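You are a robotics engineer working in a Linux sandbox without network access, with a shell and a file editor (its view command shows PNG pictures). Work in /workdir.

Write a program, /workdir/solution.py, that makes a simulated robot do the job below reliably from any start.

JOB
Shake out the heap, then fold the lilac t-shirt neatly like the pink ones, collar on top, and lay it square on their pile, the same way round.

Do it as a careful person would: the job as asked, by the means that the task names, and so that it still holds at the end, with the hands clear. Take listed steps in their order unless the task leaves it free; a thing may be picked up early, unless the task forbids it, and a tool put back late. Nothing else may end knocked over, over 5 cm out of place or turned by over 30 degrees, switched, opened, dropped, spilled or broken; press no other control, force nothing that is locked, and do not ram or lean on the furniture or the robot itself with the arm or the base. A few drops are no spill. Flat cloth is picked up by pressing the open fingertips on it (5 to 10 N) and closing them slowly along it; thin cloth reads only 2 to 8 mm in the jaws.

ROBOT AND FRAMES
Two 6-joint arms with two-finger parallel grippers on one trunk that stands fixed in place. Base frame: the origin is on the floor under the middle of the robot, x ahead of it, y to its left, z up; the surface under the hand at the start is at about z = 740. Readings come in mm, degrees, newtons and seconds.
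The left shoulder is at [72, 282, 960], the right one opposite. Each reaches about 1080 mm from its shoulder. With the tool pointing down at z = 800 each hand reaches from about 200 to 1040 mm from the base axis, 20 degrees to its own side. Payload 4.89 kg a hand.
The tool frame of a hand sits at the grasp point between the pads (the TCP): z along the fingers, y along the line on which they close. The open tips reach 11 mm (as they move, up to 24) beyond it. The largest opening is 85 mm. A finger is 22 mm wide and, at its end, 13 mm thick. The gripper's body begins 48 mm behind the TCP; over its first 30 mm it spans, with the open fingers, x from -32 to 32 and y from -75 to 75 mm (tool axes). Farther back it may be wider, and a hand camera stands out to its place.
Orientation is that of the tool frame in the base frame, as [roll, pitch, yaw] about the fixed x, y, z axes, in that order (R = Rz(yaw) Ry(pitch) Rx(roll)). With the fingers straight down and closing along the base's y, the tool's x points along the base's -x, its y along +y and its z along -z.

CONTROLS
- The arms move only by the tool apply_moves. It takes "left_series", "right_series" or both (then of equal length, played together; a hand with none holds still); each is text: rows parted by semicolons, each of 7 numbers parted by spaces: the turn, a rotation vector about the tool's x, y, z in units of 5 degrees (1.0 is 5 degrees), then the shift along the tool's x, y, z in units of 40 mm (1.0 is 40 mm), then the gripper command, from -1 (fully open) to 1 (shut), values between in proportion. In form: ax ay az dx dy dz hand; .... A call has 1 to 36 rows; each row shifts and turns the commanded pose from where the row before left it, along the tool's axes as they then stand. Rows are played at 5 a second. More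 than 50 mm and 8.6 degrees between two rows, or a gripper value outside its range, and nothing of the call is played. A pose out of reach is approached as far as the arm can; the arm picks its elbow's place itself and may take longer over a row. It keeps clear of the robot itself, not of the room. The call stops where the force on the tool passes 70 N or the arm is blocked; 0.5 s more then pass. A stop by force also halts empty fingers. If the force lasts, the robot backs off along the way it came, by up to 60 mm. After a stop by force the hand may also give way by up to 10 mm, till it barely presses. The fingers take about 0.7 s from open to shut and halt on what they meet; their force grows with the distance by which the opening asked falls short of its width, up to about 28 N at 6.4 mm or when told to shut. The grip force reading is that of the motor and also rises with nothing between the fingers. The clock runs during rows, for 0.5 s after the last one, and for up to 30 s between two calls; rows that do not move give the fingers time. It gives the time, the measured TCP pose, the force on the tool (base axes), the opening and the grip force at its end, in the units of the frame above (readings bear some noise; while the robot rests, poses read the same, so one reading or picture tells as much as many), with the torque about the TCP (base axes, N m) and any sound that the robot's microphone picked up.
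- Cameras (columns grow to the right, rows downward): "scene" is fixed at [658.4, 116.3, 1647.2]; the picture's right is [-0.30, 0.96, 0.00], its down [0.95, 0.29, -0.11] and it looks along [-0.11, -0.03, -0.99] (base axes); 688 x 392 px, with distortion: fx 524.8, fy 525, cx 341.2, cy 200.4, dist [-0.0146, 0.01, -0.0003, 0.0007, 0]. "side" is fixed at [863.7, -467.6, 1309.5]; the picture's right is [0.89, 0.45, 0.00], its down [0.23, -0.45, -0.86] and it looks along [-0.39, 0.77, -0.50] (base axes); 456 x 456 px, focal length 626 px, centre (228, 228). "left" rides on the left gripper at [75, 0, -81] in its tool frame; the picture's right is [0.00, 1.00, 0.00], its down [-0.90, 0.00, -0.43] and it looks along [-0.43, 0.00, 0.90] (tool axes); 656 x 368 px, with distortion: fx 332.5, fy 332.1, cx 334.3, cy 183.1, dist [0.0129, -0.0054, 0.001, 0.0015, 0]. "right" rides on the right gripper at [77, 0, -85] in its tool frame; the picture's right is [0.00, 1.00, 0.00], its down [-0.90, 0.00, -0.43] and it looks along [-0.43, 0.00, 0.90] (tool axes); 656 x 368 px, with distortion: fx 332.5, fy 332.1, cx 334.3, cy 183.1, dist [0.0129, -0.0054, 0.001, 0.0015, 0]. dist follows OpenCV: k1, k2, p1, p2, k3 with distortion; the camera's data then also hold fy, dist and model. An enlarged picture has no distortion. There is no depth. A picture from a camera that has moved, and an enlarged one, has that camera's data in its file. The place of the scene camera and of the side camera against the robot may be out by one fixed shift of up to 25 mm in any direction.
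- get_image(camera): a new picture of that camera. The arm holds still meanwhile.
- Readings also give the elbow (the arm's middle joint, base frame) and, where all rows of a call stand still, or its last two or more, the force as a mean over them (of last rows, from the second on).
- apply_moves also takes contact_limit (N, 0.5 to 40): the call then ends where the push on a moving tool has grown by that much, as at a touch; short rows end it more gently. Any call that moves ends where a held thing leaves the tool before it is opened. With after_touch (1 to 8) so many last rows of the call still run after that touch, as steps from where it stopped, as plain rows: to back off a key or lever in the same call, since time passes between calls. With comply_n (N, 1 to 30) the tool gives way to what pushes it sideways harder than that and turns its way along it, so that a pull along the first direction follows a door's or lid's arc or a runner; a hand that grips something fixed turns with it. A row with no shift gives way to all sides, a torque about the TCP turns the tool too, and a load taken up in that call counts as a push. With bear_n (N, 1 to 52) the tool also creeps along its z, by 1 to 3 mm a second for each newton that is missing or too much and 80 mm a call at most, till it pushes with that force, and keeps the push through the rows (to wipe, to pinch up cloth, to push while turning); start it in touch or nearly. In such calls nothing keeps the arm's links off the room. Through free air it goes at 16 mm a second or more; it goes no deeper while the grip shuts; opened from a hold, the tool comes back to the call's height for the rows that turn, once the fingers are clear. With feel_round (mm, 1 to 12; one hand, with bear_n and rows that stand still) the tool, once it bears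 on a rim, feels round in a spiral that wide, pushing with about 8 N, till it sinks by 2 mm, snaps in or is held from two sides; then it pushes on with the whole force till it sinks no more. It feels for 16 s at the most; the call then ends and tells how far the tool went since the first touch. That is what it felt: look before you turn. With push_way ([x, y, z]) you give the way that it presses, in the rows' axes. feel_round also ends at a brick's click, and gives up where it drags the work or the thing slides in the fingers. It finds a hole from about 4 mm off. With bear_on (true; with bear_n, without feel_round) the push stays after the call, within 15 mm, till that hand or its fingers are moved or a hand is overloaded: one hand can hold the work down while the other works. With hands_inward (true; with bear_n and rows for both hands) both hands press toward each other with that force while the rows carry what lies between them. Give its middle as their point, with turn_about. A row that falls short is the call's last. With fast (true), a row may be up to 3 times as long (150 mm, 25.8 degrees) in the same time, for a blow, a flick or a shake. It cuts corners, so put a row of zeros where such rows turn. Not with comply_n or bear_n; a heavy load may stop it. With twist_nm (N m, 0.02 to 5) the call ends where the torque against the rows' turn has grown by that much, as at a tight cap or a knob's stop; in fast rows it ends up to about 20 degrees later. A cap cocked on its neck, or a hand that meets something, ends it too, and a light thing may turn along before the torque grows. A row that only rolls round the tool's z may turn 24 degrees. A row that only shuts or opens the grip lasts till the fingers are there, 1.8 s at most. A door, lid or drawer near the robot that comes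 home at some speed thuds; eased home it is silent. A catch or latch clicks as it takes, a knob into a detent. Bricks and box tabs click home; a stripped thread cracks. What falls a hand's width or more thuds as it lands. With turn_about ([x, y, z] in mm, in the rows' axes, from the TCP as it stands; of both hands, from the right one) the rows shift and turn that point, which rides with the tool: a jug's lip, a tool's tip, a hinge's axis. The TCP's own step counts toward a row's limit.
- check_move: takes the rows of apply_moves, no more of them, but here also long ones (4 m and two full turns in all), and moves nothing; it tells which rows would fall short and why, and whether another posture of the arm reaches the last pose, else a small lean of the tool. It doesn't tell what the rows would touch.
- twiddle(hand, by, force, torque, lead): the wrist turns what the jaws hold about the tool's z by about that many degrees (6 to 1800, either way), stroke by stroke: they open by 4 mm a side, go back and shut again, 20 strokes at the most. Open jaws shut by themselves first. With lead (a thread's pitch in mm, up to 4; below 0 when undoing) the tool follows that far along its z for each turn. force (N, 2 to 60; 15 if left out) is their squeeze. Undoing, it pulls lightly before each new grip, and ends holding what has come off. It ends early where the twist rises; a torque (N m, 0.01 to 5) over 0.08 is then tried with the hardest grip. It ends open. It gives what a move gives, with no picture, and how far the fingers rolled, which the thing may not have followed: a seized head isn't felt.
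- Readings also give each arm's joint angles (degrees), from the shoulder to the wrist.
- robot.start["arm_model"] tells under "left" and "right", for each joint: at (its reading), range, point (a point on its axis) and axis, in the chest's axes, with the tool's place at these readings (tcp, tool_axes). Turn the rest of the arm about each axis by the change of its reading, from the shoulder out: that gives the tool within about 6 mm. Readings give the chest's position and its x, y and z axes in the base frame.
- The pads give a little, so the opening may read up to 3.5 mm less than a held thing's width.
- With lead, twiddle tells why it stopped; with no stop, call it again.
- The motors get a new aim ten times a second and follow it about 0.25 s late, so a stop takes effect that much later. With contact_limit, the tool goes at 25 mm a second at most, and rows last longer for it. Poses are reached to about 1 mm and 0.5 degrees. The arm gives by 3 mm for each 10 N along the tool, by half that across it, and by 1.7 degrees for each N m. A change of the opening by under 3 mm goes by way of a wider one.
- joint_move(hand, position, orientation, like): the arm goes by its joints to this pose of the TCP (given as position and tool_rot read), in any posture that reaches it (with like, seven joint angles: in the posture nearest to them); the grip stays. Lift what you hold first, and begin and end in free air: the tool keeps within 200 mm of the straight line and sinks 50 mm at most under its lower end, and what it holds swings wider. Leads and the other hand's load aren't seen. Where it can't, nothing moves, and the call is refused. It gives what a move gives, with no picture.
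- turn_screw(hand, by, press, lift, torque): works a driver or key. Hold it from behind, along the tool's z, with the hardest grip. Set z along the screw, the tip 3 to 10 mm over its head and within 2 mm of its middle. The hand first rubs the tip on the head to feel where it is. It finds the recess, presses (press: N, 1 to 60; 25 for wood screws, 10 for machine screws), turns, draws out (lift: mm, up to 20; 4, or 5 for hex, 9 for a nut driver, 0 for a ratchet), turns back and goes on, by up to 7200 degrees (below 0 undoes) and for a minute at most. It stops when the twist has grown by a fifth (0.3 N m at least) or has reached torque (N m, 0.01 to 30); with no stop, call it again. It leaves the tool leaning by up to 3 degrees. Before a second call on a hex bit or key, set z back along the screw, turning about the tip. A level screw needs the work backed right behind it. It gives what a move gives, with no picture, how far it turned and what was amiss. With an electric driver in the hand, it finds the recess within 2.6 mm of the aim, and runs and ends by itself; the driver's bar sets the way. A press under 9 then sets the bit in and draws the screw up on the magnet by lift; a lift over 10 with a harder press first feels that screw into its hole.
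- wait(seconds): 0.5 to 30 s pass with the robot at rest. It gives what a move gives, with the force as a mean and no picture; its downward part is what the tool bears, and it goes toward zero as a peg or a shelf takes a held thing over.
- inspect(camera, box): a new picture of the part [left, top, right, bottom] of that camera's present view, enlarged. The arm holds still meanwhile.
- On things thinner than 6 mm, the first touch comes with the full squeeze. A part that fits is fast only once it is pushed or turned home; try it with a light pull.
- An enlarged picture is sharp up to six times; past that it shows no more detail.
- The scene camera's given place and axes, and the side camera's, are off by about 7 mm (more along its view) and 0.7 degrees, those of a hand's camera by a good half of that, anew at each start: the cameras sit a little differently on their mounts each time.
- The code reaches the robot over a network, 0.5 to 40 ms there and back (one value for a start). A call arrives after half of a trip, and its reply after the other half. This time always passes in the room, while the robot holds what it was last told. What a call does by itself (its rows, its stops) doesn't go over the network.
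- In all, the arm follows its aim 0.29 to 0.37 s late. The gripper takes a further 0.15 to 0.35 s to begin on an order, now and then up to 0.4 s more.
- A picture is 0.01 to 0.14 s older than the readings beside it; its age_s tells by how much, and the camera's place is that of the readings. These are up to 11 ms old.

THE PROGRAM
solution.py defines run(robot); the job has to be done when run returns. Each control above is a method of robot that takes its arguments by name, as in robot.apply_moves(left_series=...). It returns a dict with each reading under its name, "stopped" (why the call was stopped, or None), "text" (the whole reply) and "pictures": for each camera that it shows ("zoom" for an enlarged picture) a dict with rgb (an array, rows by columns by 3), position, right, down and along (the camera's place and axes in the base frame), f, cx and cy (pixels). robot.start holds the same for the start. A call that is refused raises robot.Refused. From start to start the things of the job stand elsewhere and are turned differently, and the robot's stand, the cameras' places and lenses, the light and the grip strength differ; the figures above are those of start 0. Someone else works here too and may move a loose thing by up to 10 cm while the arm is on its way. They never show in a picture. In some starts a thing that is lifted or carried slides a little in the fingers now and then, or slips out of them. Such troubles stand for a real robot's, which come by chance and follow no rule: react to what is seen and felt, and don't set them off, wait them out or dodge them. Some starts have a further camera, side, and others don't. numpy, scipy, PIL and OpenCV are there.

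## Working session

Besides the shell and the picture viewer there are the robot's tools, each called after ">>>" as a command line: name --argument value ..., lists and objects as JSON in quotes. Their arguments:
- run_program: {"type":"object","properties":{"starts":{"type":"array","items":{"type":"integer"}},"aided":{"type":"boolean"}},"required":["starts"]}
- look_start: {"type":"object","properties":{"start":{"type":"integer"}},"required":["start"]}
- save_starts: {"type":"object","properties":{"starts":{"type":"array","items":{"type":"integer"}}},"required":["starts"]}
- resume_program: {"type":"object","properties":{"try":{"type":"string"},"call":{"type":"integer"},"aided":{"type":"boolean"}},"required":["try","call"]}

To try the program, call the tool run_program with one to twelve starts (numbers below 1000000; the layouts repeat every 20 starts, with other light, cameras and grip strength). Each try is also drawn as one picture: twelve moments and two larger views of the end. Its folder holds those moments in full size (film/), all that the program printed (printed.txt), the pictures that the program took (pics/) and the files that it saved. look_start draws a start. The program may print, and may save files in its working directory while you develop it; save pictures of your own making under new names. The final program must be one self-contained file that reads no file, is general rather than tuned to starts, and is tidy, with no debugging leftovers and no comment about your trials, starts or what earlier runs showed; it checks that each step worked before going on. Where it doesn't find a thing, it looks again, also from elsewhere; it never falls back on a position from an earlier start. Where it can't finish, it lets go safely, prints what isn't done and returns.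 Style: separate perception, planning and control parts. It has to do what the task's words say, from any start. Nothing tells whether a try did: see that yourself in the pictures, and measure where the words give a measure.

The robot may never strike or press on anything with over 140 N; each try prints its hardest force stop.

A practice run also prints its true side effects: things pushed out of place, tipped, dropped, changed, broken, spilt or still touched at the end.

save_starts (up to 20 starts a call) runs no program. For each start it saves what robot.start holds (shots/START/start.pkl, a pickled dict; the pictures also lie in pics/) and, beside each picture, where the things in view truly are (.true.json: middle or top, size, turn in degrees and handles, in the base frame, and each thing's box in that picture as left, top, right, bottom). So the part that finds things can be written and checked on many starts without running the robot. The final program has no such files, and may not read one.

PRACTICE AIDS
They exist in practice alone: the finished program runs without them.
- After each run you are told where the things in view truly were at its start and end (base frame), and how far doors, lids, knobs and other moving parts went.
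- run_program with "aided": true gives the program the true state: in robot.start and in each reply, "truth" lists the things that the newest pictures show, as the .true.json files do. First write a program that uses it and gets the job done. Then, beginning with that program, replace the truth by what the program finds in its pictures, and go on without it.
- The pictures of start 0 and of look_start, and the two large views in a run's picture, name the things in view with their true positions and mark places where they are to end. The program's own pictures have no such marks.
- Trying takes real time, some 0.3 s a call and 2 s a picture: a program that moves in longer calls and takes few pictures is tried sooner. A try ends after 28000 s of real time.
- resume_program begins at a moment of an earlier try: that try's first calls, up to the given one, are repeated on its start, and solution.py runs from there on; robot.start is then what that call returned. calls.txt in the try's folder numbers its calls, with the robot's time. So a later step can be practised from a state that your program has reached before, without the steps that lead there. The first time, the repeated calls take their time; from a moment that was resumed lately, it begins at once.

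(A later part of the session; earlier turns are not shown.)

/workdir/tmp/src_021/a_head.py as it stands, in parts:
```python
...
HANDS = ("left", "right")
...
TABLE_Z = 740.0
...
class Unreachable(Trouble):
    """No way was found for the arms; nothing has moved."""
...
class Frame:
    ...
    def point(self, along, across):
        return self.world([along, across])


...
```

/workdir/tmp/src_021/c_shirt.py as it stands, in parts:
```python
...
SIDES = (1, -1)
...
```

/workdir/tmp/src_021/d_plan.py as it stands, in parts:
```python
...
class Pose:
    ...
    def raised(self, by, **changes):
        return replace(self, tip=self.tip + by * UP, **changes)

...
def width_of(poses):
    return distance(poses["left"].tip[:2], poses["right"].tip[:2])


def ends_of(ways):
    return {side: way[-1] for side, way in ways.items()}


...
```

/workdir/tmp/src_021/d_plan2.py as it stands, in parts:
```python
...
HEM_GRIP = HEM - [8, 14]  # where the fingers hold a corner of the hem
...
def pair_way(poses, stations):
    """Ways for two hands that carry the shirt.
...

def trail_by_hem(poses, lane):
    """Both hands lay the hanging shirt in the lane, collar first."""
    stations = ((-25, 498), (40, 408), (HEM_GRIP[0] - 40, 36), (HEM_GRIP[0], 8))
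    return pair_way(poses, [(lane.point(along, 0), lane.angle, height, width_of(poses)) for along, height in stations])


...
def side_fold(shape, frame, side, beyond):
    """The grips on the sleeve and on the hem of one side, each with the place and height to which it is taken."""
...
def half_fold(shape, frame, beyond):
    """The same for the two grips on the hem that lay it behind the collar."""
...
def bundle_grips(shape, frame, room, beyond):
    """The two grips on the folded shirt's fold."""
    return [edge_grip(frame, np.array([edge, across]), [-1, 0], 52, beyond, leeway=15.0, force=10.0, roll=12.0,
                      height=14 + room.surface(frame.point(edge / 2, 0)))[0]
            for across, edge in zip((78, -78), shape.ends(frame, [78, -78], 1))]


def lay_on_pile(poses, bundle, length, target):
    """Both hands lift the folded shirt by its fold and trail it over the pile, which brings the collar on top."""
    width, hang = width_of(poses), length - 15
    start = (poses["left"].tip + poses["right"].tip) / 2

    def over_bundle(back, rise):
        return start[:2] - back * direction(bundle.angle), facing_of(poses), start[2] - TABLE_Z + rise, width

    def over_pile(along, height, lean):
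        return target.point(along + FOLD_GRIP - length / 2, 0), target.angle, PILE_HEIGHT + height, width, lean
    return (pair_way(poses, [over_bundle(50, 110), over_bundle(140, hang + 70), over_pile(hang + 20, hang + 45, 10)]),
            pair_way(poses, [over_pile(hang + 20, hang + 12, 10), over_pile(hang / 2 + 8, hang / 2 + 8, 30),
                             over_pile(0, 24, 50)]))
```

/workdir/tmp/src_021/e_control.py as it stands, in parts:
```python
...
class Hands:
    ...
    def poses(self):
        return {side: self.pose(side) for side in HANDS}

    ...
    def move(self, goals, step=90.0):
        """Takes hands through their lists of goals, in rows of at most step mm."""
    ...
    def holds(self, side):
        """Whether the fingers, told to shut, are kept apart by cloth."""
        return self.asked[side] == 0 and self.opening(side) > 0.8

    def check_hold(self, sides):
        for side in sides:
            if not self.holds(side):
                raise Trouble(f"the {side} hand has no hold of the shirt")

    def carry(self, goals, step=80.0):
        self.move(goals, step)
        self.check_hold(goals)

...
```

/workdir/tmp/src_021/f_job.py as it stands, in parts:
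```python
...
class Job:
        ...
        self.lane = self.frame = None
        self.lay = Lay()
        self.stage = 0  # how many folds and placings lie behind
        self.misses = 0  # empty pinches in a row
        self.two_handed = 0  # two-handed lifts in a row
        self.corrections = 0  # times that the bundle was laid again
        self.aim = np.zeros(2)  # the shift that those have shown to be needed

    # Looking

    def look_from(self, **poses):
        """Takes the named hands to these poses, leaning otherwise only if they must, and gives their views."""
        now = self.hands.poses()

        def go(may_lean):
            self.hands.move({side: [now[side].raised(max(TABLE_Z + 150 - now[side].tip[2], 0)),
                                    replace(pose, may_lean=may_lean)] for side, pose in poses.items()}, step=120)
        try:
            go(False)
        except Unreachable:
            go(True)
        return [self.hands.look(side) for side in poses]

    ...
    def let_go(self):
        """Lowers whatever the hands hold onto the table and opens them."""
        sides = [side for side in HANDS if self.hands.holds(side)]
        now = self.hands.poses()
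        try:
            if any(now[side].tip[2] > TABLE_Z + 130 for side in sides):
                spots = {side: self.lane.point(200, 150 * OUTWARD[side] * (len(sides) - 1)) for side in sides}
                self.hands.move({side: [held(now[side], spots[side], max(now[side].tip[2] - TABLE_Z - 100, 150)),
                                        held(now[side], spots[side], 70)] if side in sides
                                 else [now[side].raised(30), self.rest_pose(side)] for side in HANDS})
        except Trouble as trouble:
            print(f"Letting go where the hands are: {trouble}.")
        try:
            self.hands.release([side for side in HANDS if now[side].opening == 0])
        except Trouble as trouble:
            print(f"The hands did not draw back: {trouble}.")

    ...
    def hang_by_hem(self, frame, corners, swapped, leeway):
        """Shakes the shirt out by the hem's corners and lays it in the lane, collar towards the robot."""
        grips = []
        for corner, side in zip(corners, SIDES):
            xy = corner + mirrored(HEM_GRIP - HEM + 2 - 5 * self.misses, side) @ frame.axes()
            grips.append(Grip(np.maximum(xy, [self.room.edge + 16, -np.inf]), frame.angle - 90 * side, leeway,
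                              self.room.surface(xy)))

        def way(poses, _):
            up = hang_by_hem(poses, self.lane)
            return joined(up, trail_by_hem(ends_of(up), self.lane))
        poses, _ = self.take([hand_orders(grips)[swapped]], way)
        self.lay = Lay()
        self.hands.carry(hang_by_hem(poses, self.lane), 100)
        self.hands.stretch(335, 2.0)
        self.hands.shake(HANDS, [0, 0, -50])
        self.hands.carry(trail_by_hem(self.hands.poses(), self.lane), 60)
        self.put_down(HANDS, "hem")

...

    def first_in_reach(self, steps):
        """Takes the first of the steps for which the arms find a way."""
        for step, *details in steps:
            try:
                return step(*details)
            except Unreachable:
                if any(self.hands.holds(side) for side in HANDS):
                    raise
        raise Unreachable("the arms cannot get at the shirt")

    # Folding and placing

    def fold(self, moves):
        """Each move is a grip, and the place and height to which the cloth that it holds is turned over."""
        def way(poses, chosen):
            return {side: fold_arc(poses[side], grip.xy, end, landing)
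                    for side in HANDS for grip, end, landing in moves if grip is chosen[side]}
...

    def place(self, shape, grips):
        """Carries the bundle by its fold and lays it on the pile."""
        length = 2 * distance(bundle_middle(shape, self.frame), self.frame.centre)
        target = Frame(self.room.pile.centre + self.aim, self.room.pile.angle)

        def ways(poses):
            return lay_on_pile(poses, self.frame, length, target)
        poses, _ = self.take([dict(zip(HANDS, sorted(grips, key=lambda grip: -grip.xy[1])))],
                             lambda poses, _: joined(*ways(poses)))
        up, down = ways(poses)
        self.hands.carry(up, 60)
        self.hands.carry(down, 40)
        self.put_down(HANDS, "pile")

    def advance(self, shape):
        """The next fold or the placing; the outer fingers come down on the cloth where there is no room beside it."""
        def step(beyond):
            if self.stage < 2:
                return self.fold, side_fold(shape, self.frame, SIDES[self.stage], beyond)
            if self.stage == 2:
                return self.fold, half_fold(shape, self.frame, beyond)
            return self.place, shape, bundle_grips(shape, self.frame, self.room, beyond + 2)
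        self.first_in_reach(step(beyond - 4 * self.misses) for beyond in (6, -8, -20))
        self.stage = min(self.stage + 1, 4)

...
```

```bash
cd /workdir && python3 - <<'E'
def sub(path,old,new):
    s=open(path).read(); assert s.count(old)==1,(path,old,s.count(old)); open(path,'w').write(s.replace(old,new))
A,B,C,C2,D,D2,E_,F=['src/'+n+'.py' for n in ('a_head','b_see','c_shirt','c_shirt2','d_plan','d_plan2','e_control','f_job')]
# first_in_reach, moved to the head of the class
sub(F,'''    def first_in_reach(self, steps):
        """Takes the first of the steps for which the arms find a way."""
        for step, *details in steps:
            try:
                return step(*details)
            except Unreachable:
                if any(self.hands.holds(side) for side in HANDS):
                    raise
        raise Unreachable("the arms cannot get at the shirt")

''','')
sub(F,'''    # Looking

''','''    def first_in_reach(self, steps):
        """Takes the first of the steps for which the arms find a way; one that has taken hold is not passed over."""
        holding = self.hands.holding()
        for step, *details in steps:
            try:
                return step(*details)
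            except Unreachable:
                if self.hands.holding() != holding:
                    raise
        raise Unreachable("the arms find no way")

    # Looking

''')
sub(F,'''        """Takes the named hands to these poses, leaning otherwise only if they must, and gives their views."""
        now = self.hands.poses()

        def go(may_lean):
            self.hands.move({side: [now[side].raised(max(TABLE_Z + 150 - now[side].tip[2], 0)),
                                    replace(pose, may_lean=may_lean)] for side, pose in poses.items()}, step=120)
        try:
            go(False)
        except Unreachable:
            go(True)
        return''','''        """The named hands' views from these poses; if they must, they lean otherwise or go one after the other."""
        def go(turns, may_lean):
            for sides in turns:
                now = self.hands.poses()
                self.hands.move({side: [now[side].raised(max(TABLE_Z + 150 - now[side].tip[2], 0)),
                                        replace(poses[side], may_lean=may_lean)] for side in sides}, step=120)
        singly = [(go, [[side] for side in order], True) for order in itertools.permutations(poses)]
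        self.first_in_reach([(go, [poses], False), (go, [poses], True), *singly])
        return''')
sub(F,'''        sides = [side for side in HANDS if self.hands.holds(side)]
''','''        sides = self.hands.holding()
''')
sub(F,'''                if any(self.hands.holds(side) for side in HANDS):
''','''                if self.hands.holding():
''')
sub(E_,'''    def check_hold(self, sides):
''','''    def holding(self):
        return [side for side in HANDS if self.holds(side)]

    def check_hold(self, sides):
''')
# hem slack
sub(D2,'''def trail_by_hem(poses, lane):
    """Both hands lay the hanging shirt in the lane, collar first."""
    stations = ((-25, 498), (40, 408), (HEM_GRIP[0] - 40, 36), (HEM_GRIP[0], 8))
    return pair_way(poses, [(lane.point(along, 0), lane.angle, height, width_of(poses)) for along, height in stations])
''','''def trail_by_hem(poses, lane, slack):
    """Both hands lay the hanging shirt in the lane, collar first, with so much slack between them."""
    stations = ((-25, 498), (40, 408), (HEM_GRIP[0] - 40, 36), (HEM_GRIP[0], 8))
    width = width_of(poses) - slack
    return pair_way(poses, [(lane.point(along, 0), lane.angle, height, width) for along, height in stations])
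''')
sub(F,"trail_by_hem(ends_of(up), self.lane))","trail_by_hem(ends_of(up), self.lane, 15))")
sub(F,'''        self.hands.carry(trail_by_hem(self.hands.poses(), self.lane), 60)
''','''        self.first_in_reach((self.hands.carry, trail_by_hem(self.hands.poses(), self.lane, slack), 60)
                            for slack in (0, 15, 30))
''')
# place easing
sub(D2,'''def lay_on_pile(poses, bundle, length, target):
    """Both hands lift the folded shirt by its fold and trail it over the pile, which brings the collar on top."""
    width, hang = width_of(poses), length - 15
''','''def lay_on_pile(poses, bundle, length, target, short):
    """Both hands lift the folded shirt by its fold and trail it over the pile, which brings the collar on top.

    The trail begins so much short of its full reach; beyond what the drag makes up for, the shirt lands nearer.
    """
    width, hang = width_of(poses), length - 15
    far, near = hang + 20 - short, min(35 - short, 0)
''')
sub(D2,'''over_pile(hang + 20, hang + 45, 10)]),
            pair_way(poses, [over_pile(hang + 20, hang + 12, 10), over_pile(hang / 2 + 8, hang / 2 + 8, 30),
                             over_pile(0, 24, 50)]))''','''over_pile(far, hang + 45, 10)]),
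            pair_way(poses, [over_pile(far, hang + 12, 10), over_pile((far + near) / 2 - 2, hang / 2 + 8, 30),
                             over_pile(near, 24, 50)]))''')
sub(F,'''    def place(self, shape, grips):
''','''    def place(self, shape, grips, short):
''')
sub(F,"lay_on_pile(poses, self.frame, length, target)","lay_on_pile(poses, self.frame, length, target, short)")
sub(F,'''        def step(beyond):
            if self.stage < 2:
                return self.fold, side_fold(shape, self.frame, SIDES[self.stage], beyond)
            if self.stage == 2:
                return self.fold, half_fold(shape, self.frame, beyond)
            return self.place, shape, bundle_grips(shape, self.frame, self.room, beyond + 2)
        self.first_in_reach(step(beyond - 4 * self.misses) for beyond in (6, -8, -20))
''','''        beyonds = np.array([6, -8, -20]) - 4 * self.misses
        if self.stage < 2:
            steps = ((self.fold, side_fold(shape, self.frame, SIDES[self.stage], beyond)) for beyond in beyonds)
        elif self.stage == 2:
            steps = ((self.fold, half_fold(shape, self.frame, beyond)) for beyond in beyonds)
        else:
            steps = ((self.place, shape, bundle_grips(shape, self.frame, self.room, beyond + 2), short)
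                     for beyond in beyonds for short in (0, 18, 35, 55))
        self.first_in_reach(steps)
''')
E
awk 'length>120{print FILENAME":"FNR": "length}' src/*.py; export OMP_NUM_THREADS=1 OPENBLAS_NUM_THREADS=1; (ONLY=zzz FOLD=1 N=7 python3 dev/why.py 1:1 1:24 2:3 2:9 1:7 2:15 > tmp/w1 2>&1 & ONLY=zzz N=14 python3 dev/why.py 1:13 2:5 > tmp/w2 2>&1; wait); cat tmp/w1 tmp/w2 | sed 's/FAIL-hang_by_/F-/g; s/FAIL-/F-/g' | cut -c1-260
```

```text
1:1 wall 632 pile [765, -240] -21
2 e494 lane -20,114,-5 t=86 cpu 10 fold fold fold F-place3@261 place F-place4@261 place 
1:24 wall 585 pile [670, -339] -32
7 e396 lane 40,61,-10 t=89 cpu 12 fold fold fold F-place3@261 F-place3@261 place F-place4@261 F-place4@261 place 
2:3 wall 591 pile [738, -367] -25
5 e452 lane -10,-17,0 t=50 cpu 22 fold fold fold F-place3@261 F-place3@261 F-place3@261 F-place3@261 F-place3@261 F-place3@261 F-place3@261 F-place3@261 F-place3@261 F-place3@261 F-place3@261 F-place3@261 STARTOVER 
2:9 wall 598 pile [728, -299] -22
15 e500 lane -20,100,-8 t=87 cpu 12 fold fold fold F-place3@261 F-place3@261 place F-place4@261 F-place4@261 place 
1:7 wall 591 pile [507, -330] 28
3 e302 lane 40,79,-8 t=89 cpu 7 fold fold fold place place 
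2:15 wall 643 pile [728, -237] -26
6 e446 lane 10,167,-15 t=89 cpu 6 fold fold fold place place 
1:13 wall 691 pile [525, -241] -18
8 e294 lane 40,203,-12 t=244 cpu 19 one one two:two two:sleeves hem two:sleeves hem fold fold fold place place 
2:5 wall 694 pile [624, -172] 6
18 e348 lane 40,252,-20 t=198 cpu 15 one one two:two two:sleeves hem fold fold fold place place 
```

```bash
cd /workdir && ls && md5sum solution.py tmp/solution_021.py && cat build.sh && wc -l src/* && diff -r src tmp/src_021
```

```text
build.sh
dev
pics
runs
shots
solution.py
src
start0
tmp
5e7c261f004b81029dc9e5eb85474d00  solution.py
5e7c261f004b81029dc9e5eb85474d00  tmp/solution_021.py
#!/bin/sh
# usage: build.sh [dev files...]
cd /workdir; cat src/*.py "$@" > solution.py; python3 -c "import ast;ast.parse(open('solution.py').read())" && wc -l solution.py
  154 src/a_head.py
  214 src/b_see.py
  232 src/c_shirt.py
   77 src/c_shirt2.py
  285 src/d_plan.py
  202 src/d_plan2.py
  165 src/e_control.py
  356 src/f_job.py
 1685 total
diff -r src/d_plan2.py tmp/src_021/d_plan2.py
132,133c132,133
< def trail_by_hem(poses, lane, slack):
<     """Both hands lay the hanging shirt in the lane, collar first, with so much slack between them."""
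---
> def trail_by_hem(poses, lane):
>     """Both hands lay the hanging shirt in the lane, collar first."""
135,136c135
<     width = width_of(poses) - slack
<     return pair_way(poses, [(lane.point(along, 0), lane.angle, height, width) for along, height in stations])
---
>     return pair_way(poses, [(lane.point(along, 0), lane.angle, height, width_of(poses)) for along, height in stations])
186,190c185,186
< def lay_on_pile(poses, bundle, length, target, short):
<     """Both hands lift the folded shirt by its fold and trail it over the pile, which brings the collar on top.
< 
<     The trail begins so much short of its full reach; beyond what the drag makes up for, the shirt lands nearer.
<     """
---
> def lay_on_pile(poses, bundle, length, target):
>     """Both hands lift the folded shirt by its fold and trail it over the pile, which brings the collar on top."""
192d187
<     far, near = hang + 20 - short, min(35 - short, 0)
200,202c195,197
<     return (pair_way(poses, [over_bundle(50, 110), over_bundle(140, hang + 70), over_pile(far, hang + 45, 10)]),
<             pair_way(poses, [over_pile(far, hang + 12, 10), over_pile((far + near) / 2 - 2, hang / 2 + 8, 30),
<                              over_pile(near, 24, 50)]))
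---
>     return (pair_way(poses, [over_bundle(50, 110), over_bundle(140, hang + 70), over_pile(hang + 20, hang + 45, 10)]),
>             pair_way(poses, [over_pile(hang + 20, hang + 12, 10), over_pile(hang / 2 + 8, hang / 2 + 8, 30),
>                              over_pile(0, 24, 50)]))
diff -r src/e_control.py tmp/src_021/e_control.py
113,115d112
<     def holding(self):
<         return [side for side in HANDS if self.holds(side)]
< 
diff -r src/f_job.py tmp/src_021/f_job.py
33,43d32
<     def first_in_reach(self, steps):
<         """Takes the first of the steps for which the arms find a way; one that has taken hold is not passed over."""
<         holding = self.hands.holding()
<         for step, *details in steps:
<             try:
<                 return step(*details)
<             except Unreachable:
<                 if self.hands.holding() != holding:
<                     raise
<         raise Unreachable("the arms find no way")
< 
47,54c36,45
<         """The named hands' views from these poses; if they must, they lean otherwise or go one after the other."""
<         def go(turns, may_lean):
<             for sides in turns:
<                 now = self.hands.poses()
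<                 self.hands.move({side: [now[side].raised(max(TABLE_Z + 150 - now[side].tip[2], 0)),
<                                         replace(poses[side], may_lean=may_lean)] for side in sides}, step=120)
<         singly = [(go, [[side] for side in order], True) for order in itertools.permutations(poses)]
<         self.first_in_reach([(go, [poses], False), (go, [poses], True), *singly])
---
>         """Takes the named hands to these poses, leaning otherwise only if they must, and gives their views."""
>         now = self.hands.poses()
> 
>         def go(may_lean):
>             self.hands.move({side: [now[side].raised(max(TABLE_Z + 150 - now[side].tip[2], 0)),
>                                     replace(pose, may_lean=may_lean)] for side, pose in poses.items()}, step=120)
>         try:
>             go(False)
>         except Unreachable:
>             go(True)
145c136
<         sides = self.hands.holding()
---
>         sides = [side for side in HANDS if self.hands.holds(side)]
202c193
<             return joined(up, trail_by_hem(ends_of(up), self.lane, 15))
---
>             return joined(up, trail_by_hem(ends_of(up), self.lane))
208,209c199
<         self.first_in_reach((self.hands.carry, trail_by_hem(self.hands.poses(), self.lane, slack), 60)
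<                             for slack in (0, 15, 30))
---
>         self.hands.carry(trail_by_hem(self.hands.poses(), self.lane), 60)
243a234,243
>     def first_in_reach(self, steps):
>         """Takes the first of the steps for which the arms find a way."""
>         for step, *details in steps:
>             try:
>                 return step(*details)
>             except Unreachable:
>                 if any(self.hands.holds(side) for side in HANDS):
>                     raise
>         raise Unreachable("the arms cannot get at the shirt")
> 
254c254
<     def place(self, shape, grips, short):
---
>     def place(self, shape, grips):
260c260
<             return lay_on_pile(poses, self.frame, length, target, short)
---
>             return lay_on_pile(poses, self.frame, length, target)
270,278c270,276
<         beyonds = np.array([6, -8, -20]) - 4 * self.misses
<         if self.stage < 2:
<             steps = ((self.fold, side_fold(shape, self.frame, SIDES[self.stage], beyond)) for beyond in beyonds)
<         elif self.stage == 2:
<             steps = ((self.fold, half_fold(shape, self.frame, beyond)) for beyond in beyonds)
<         else:
<             steps = ((self.place, shape, bundle_grips(shape, self.frame, self.room, beyond + 2), short)
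<                      for beyond in beyonds for short in (0, 18, 35, 55))
<         self.first_in_reach(steps)
---
>         def step(beyond):
>             if self.stage < 2:
>                 return self.fold, side_fold(shape, self.frame, SIDES[self.stage], beyond)
>             if self.stage == 2:
>                 return self.fold, half_fold(shape, self.frame, beyond)
>             return self.place, shape, bundle_grips(shape, self.frame, self.room, beyond + 2)
>         self.first_in_reach(step(beyond - 4 * self.misses) for beyond in (6, -8, -20))
321c319
<                 if self.hands.holding():
---
>                 if any(self.hands.holds(side) for side in HANDS):
```

```bash
cd /workdir; ls dev
```

```text
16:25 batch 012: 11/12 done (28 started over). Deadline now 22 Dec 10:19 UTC
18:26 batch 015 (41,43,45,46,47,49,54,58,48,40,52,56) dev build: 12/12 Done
18:33 final-style build (src only) -> batch 016
20:02 batch 016 final build: 11/12 (11077 gave up in survey)
20:07 solution.py is SURVEY-ONLY; rebuild with ./build.sh
20:14 018-020 survey-only ok; solution.py rebuilt (full)
20:19 final build w/ survey fixes + washed-out pink -> next batch
21:46 batch 021 final build (md5 5e7c26): 12/12 Done (11077 + 11 untried)
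base0.py
debug.py
decide.py
e1.py
e2.py
edges.py
ends.py
finalends.py
finalseq.py
job0.py
kin0.py
lib.py
mkroom.py
mock.py
mockall.sh
mont.py
offs.py
pinkg.py
pinkm.py
randmock.py
replay.py
resurvey.py
rooms.py
seq.py
stress.py
surv.py
survsum.py
vant.py
vis0.py
why.py
wrap.py
x1.py
x2.py
x3.py
x4.py
zoom.py
```

```bash
cd /workdir && cat src/a_head.py src/b_see.py
```

```text
"""Shake out the lilac t-shirt, fold it like the pink ones and lay it on their pile.

The shirt is lifted, shaken and trailed over the table, first by one hand and then by two, until it lies
flat and face down in a free lane with its collar towards the robot. Both sides are folded in and the hem is
laid behind the collar. Carried by that last fold, the bundle turns over as it is laid on the pile.
The hand cameras check every step.

Lengths are in mm and angles in degrees, in the robot's base frame.
Parts: geometry, perception, planning, control, and the job itself.
"""
import itertools
import re
from dataclasses import dataclass, field, replace

import cv2
import numpy as np
from scipy import ndimage
from scipy.spatial.transform import Rotation

HANDS = ("left", "right")
OTHER = {"left": "right", "right": "left"}
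OUTWARD = {"left": 1.0, "right": -1.0}
UP = np.array([0.0, 0.0, 1.0])
TABLE_Z = 740.0
FULL_OPENING = 85.0
TIP = 24.0  # how far the shut fingertips reach beyond the grasp point


class Trouble(Exception):
    """A step did not work; the job may look again and go on."""


class Unreachable(Trouble):
    """No way was found for the arms; nothing has moved."""


# --------------------------------------------------------------------------
# Geometry
# --------------------------------------------------------------------------

def unit(v):
    v = np.asarray(v, float)
    return v / max(np.linalg.norm(v), 1e-9)


def heading(v):
    return float(np.degrees(np.arctan2(v[1], v[0])))


def direction(angle):
    return np.array([np.cos(np.radians(angle)), np.sin(np.radians(angle))])


def left_of(v):
    return np.array([-v[1], v[0]])


def wrap(angle, period=360.0):
    return (angle + period / 2) % period - period / 2


def at(xy, height):
    """The point at this height over the table."""
    return np.array([xy[0], xy[1], TABLE_Z + height])


def distance(a, b):
    return float(np.linalg.norm(np.asarray(a, float) - b))


def tool_rotation(yaw, lean):
    """Fingers down, turned by yaw, then leaning by the level vector lean (degrees)."""
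    yaw, lean = np.atleast_1d(yaw), np.atleast_2d(lean)
    tilt = np.radians(np.c_[lean[:, 1], -lean[:, 0], np.zeros(len(lean))])
    spin = np.radians(np.c_[np.zeros((len(yaw), 2)), yaw])
    return Rotation.from_rotvec(tilt) * Rotation.from_rotvec(spin) * Rotation.from_rotvec([0, np.pi, 0])


def yaw_and_lean(rotation):
    fingers = rotation.apply(UP)
    lean = unit(fingers[:2]) * np.degrees(np.arccos(np.clip(-fingers[2], -1, 1)))
    spin = tool_rotation(0.0, lean)[0].inv() * rotation
    return -float(np.degrees(spin.as_rotvec()[2])), lean


@dataclass
class Frame:
    """A place and a heading on the table. Its coordinates are along the heading and to the left of it."""
    centre: np.ndarray
    angle: float

    def axes(self):
        along = direction(self.angle)
        return np.array([along, left_of(along)])

    def local(self, xy):
        return (np.asarray(xy, float)[..., :2] - self.centre) @ self.axes().T

    def world(self, local):
        return self.centre + np.asarray(local, float) @ self.axes()

    def point(self, along, across):
        return self.world([along, across])


@dataclass
class Box(Frame):
    """An upright box on the table; its length runs along the angle."""
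    length: float
    width: float
    height: float

    def level_gap(self, xy):
        out = np.abs(self.local(xy)) - [self.length / 2, self.width / 2]
        return np.linalg.norm(np.maximum(out, 0), axis=-1) + np.minimum(out.max(-1), 0)

    def gap(self, points):
        side, above = self.level_gap(points), points[..., 2] - TABLE_Z - self.height
        return np.hypot(np.maximum(side, 0), np.maximum(above, 0)) + np.minimum(np.maximum(side, above), 0)


@dataclass
class Room:
    """The table's near edge, the wall on its left, and what stands on it.

    Edge and wall begin as cautious bounds for the first look; no cloth is touched until both have been seen.
    """
    edge: float = 300.0
    wall: float = 580.0
    pile: Box = None
    basket: Box = None

    def boxes(self):
        return [box for box in (self.pile, self.basket) if box is not None]

    def update(self, pile, basket):
        """Takes new sightings that have the known size; true where something has been moved."""
        def alike(old, new):
            return old and new and distance(sorted([old.length, old.width]), sorted([new.length, new.width])) < 22
        moved = any(alike(old, new) and distance(old.centre, new.centre) > 20
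                    for old, new in ((self.pile, pile), (self.basket, basket)))
        self.pile = pile if alike(self.pile, pile) else self.pile
        self.basket = basket if moved and alike(self.basket, basket) else self.basket
        return moved

    def free(self, xy):
        """How far these places on the table are from anything in the way."""
        xy = np.asarray(xy, float)
        gaps = [xy[..., 0] - self.edge, self.wall - xy[..., 1]]
        return np.min(gaps + [box.level_gap(xy) for box in self.boxes()], axis=0)

    def surface(self, xy):
        """The height at which to pinch: the pile's top only well inside its rim."""
        return self.pile.height if self.pile.level_gap(xy) < -30 else 0.0


# --------------------------------------------------------------------------
# Perception: pictures seen from above
# --------------------------------------------------------------------------

# Pictures are projected on a map of the table, with square cells of this size.
CELL = 2.0
MAP_X, MAP_Y = np.meshgrid(np.arange(200.0, 1300.0, CELL), np.arange(-700.0, 800.0, CELL), indexing="ij")
MAP_ORIGIN = np.array([MAP_X[0, 0], MAP_Y[0, 0]])
MAP_XY = np.stack([MAP_X, MAP_Y], -1)
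WOOD = np.array([1.22, 1.0, 0.72])  # the tint to which the table top is balanced
PILE_HEIGHT = 41.0


def cells(xy):
    return (np.asarray(xy, float) - MAP_ORIGIN) / CELL


def places(mask):
    return np.argwhere(mask) * CELL + MAP_ORIGIN


def sample(image, xy, order=1):
    rows, columns = np.moveaxis(cells(xy), -1, 0)
    return ndimage.map_coordinates(image, [rows, columns], order=order, mode="nearest")


def disc(radius):
    size = 2 * int(round(radius / CELL)) + 1
    return cv2.getStructuringElement(cv2.MORPH_ELLIPSE, (size, size))


def morph(mask, operation, radius):
    return cv2.morphologyEx(mask.astype(np.uint8), operation, disc(radius)) > 0


def largest(mask):
    count, labels, stats, _ = cv2.connectedComponentsWithStats(mask.astype(np.uint8))
    return labels == 1 + np.argmax(stats[1:, cv2.CC_STAT_AREA]) if count > 1 else np.zeros_like(mask, bool)


def area(mask):
    return float(mask.sum()) * CELL ** 2


def project(picture, points):
    """The columns and rows at which a picture shows these points."""
    rays = points - picture["position"]
    depth = np.maximum(rays @ picture["along"], 1.0)
    x, y = rays @ picture["right"] / depth, rays @ picture["down"] / depth
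    if picture.get("dist") is not None:
        k1, k2, p1, p2, k3 = picture["dist"]
        r2 = np.minimum(x * x + y * y, 3.0)
        gain = 1 + r2 * (k1 + r2 * (k2 + r2 * k3))
        x, y = x * gain + 2 * p1 * x * y + p2 * (r2 + 2 * x * x), y * gain + p1 * (r2 + 2 * y * y) + 2 * p2 * x * y
    return picture["cx"] + picture["f"] * x, picture["cy"] + picture.get("fy", picture["f"]) * y


def finger_mask(picture, reading, side):
    """The pixels of a hand camera's picture that its own fingers may hide."""
    frame = Rotation.from_euler("xyz", reading[side + "_tool_rot"], degrees=True)
    half = reading[side + "_opening"] / 2
    mask = np.zeros(picture["rgb"].shape[:2], np.uint8)
    tip = TIP - 13 * (half / 42.5) ** 3
    for sign in (1, -1):
        for low, high, thick, wide in ((-32, tip + 4, 18, 15), (-60, tip - 42, 40, 24)):
            corners = [[x, sign * y, z] for x in (-wide, wide) for y in (half - 4, half + thick) for z in (low, high)]
            pixels = np.stack(project(picture, frame.apply(corners) + reading[side + "_position"]), -1)
            cv2.fillConvexPoly(mask, cv2.convexHull(np.clip(pixels, -3000, 3000).astype(np.int32)), 1)
    near = cv2.dilate(mask, np.ones((41, 41), np.uint8)) > 0
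    dark = cv2.dilate((near & (picture["rgb"].max(-1) < 45)).astype(np.uint8), np.ones((9, 9), np.uint8))
    return (cv2.dilate(mask, np.ones((9, 9), np.uint8)) | dark) > 0


@dataclass
class View:
    """A picture with the pixels that the robot's own fingers hide, and its colour balance."""
    picture: dict
    hidden: np.ndarray
    balance: np.ndarray = field(default_factory=lambda: np.ones(3))

    def colours(self, grid, height):
        """The colours on a grid of places at this height over the table, and where they are seen."""
        points = np.dstack([grid, np.full(grid.shape[:2], TABLE_Z + height)])
        u, v = (a.astype(np.float32) for a in project(self.picture, points))
        colours = cv2.remap(self.picture["rgb"].astype(np.float32), u, v, cv2.INTER_LINEAR)
        clear = np.pad(~self.hidden[2:-2, 2:-2], 2).astype(np.uint8)
        return colours * self.balance.astype(np.float32), cv2.remap(clear, u, v, cv2.INTER_NEAREST) > 0

    def from_above(self, height):
        return self.colours(MAP_XY, height)


def tints(colours):
    """Red and blue against green, as logarithms, and the brightness."""
    smooth = cv2.GaussianBlur(colours, (0, 0), 0.8) + 4
    return np.log(smooth[..., 0] / smooth[..., 1]), np.log(smooth[..., 2] / smooth[..., 1]), smooth.mean(-1)


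def colour_balance(view):
    """Gains that give the table top, the commonest bright warm colour, a set tint."""
    colours, seen = replace(view, balance=np.ones(3)).from_above(0)
    red, blue, light = tints(colours)
    top = seen & (MAP_X > 520) & (MAP_X < 1000) & (MAP_Y < 560) & (red - blue > 0.12) & (blue < -0.05) & (light > 50)
    if top.sum() < 2000:
        return np.ones(3)
    return WOOD / np.exp([np.median(red[top]), 0, np.median(blue[top])])


def is_lilac(colours):
    red, blue, light = tints(colours)
    return (blue > 0.10) & (blue - red > -0.04) & (red > 0.0) & (light > 14)


def is_pink(colours):
    """In strong light the camera cuts the red off, so less of it is asked there."""
    red, blue, light = tints(colours)
    plain = (red > 0.22) & (red - blue > 0.12) & (light > 35)
    washed_out = (red + blue > 0.10) & (red - blue > 0.05) & (light > 205)
    return (plain | washed_out) & (blue > -0.08)


def is_grey(colours):
    red, blue, light = tints(colours)
    return (blue > -0.2) & (blue < 0.06) & (red < 0.17) & (red > -0.08) & (light > 45)


def agreed(views, height, test):
    """Where every view that sees the place finds the test true, and where any view sees."""
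    yes, known = np.ones(MAP_X.shape, bool), np.zeros(MAP_X.shape, bool)
    for view in views:
        colours, seen = view.from_above(height)
        yes &= test(colours) | ~seen
        known |= seen
    return yes & known, known


# --------------------------------------------------------------------------
# Perception: the room
# --------------------------------------------------------------------------

def line_steps(views, measure, region, axis, spans, least):
    """For each view and each map line that is seen over a least length: the step in a measure across it."""
    found = []
    for view in views:
        colours, seen = view.from_above(0)
        values = np.where(seen & region, measure(colours), np.nan)
        steps = np.mean([np.roll(values, -k, axis) - np.roll(values, k, axis) for k in spans], axis=0)
        enough = np.isfinite(steps).sum(1 - axis) * CELL > least
        step = np.full(len(enough), np.nan)
        step[enough] = np.nanmedian(np.compress(enough, steps, axis), 1 - axis)
        found.append(step)
    return np.array(found)


def find_edge(views):
    """The table's near edge: the farthest sharp line that runs right across the pictures."""
    steps = line_steps(views, lambda c: np.log(tints(c)[2]), (MAP_X < 640) & (np.abs(MAP_Y) < 550), 0, (2,), 400)
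    found = []
    for step in np.nan_to_num(np.abs(steps)):
        sharp = np.flatnonzero((step > 0.16) & (step == ndimage.maximum_filter1d(step, 7)))
        found += [MAP_ORIGIN[0] + CELL * sharp[-1]] if len(sharp) else []
    agreeing = [x for x in found if sum(abs(x - other) < 40 for other in found) > 1]
    return float(np.median(agreeing)) if agreeing else None


def find_wall(views, edge):
    """The foot of the wall: where the wood gives way to a duller, bluer tone."""
    strip = (MAP_X > edge + 15) & (MAP_X < edge + 200) & (MAP_Y > 450)
    steps = line_steps(views, lambda c: tints(c)[1] - 0.3 * np.log(tints(c)[2]), strip, 1, (2, 4, 6), 60)
    rise = ndimage.uniform_filter1d(np.nan_to_num(np.fmin.reduce(steps)), 3)
    return MAP_ORIGIN[1] + CELL * rise.argmax() if rise.max() > 0.06 else None


def bounding_box(mask, height):
    centre, (length, width), angle = cv2.minAreaRect(places(mask).astype(np.float32))
    return Box(np.array(centre), angle, length, width, height)


def find_basket(views, room):
    height = 100.0
    grey, _ = agreed(views, height, is_grey)
    on_table = (MAP_X > room.edge + 60) & (MAP_X < room.edge + 760) & (MAP_Y < room.wall - 12)
    blob = largest(morph(morph(grey & on_table, cv2.MORPH_CLOSE, 6), cv2.MORPH_OPEN, 30))
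    return bounding_box(blob, height) if area(blob) > 15000 else None


def pink_patch(views):
    pink, known = agreed(views, PILE_HEIGHT - 2, is_pink)
    return largest(morph(pink, cv2.MORPH_OPEN, 6)), known


def find_pile(views):
    """The top pink shirt, if it is wholly in sight; its angle points from the print to the collar."""
    pink, known = pink_patch(views)
    if area(pink) < 25000:
        return None
    whole = ndimage.binary_fill_holes(morph(pink, cv2.MORPH_CLOSE, 20))
    flower = largest(morph(whole & ~pink, cv2.MORPH_OPEN, 10))
    if area(flower) < 2000 or (morph(whole, cv2.MORPH_DILATE, 4) & ~known).sum() > 40:
        return None
    points = places(whole)
    centre = points.mean(0)
    rough = heading(centre - places(flower).mean(0))
    angles = rough + np.arange(-30, 30.1, 0.5)

    def extent(angle):
        local = Frame(centre, angle).local(points[::3])
        return np.percentile(local, [2, 98], axis=0)
    angle = min(angles, key=lambda a: np.prod(np.diff(extent(a), axis=0)))
    low, high = extent(angle)
    length, width = (high - low) / 0.95
    return Box(Frame(centre, angle).point(*(low + high) / 2), float(wrap(angle)), length, width, PILE_HEIGHT)
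```

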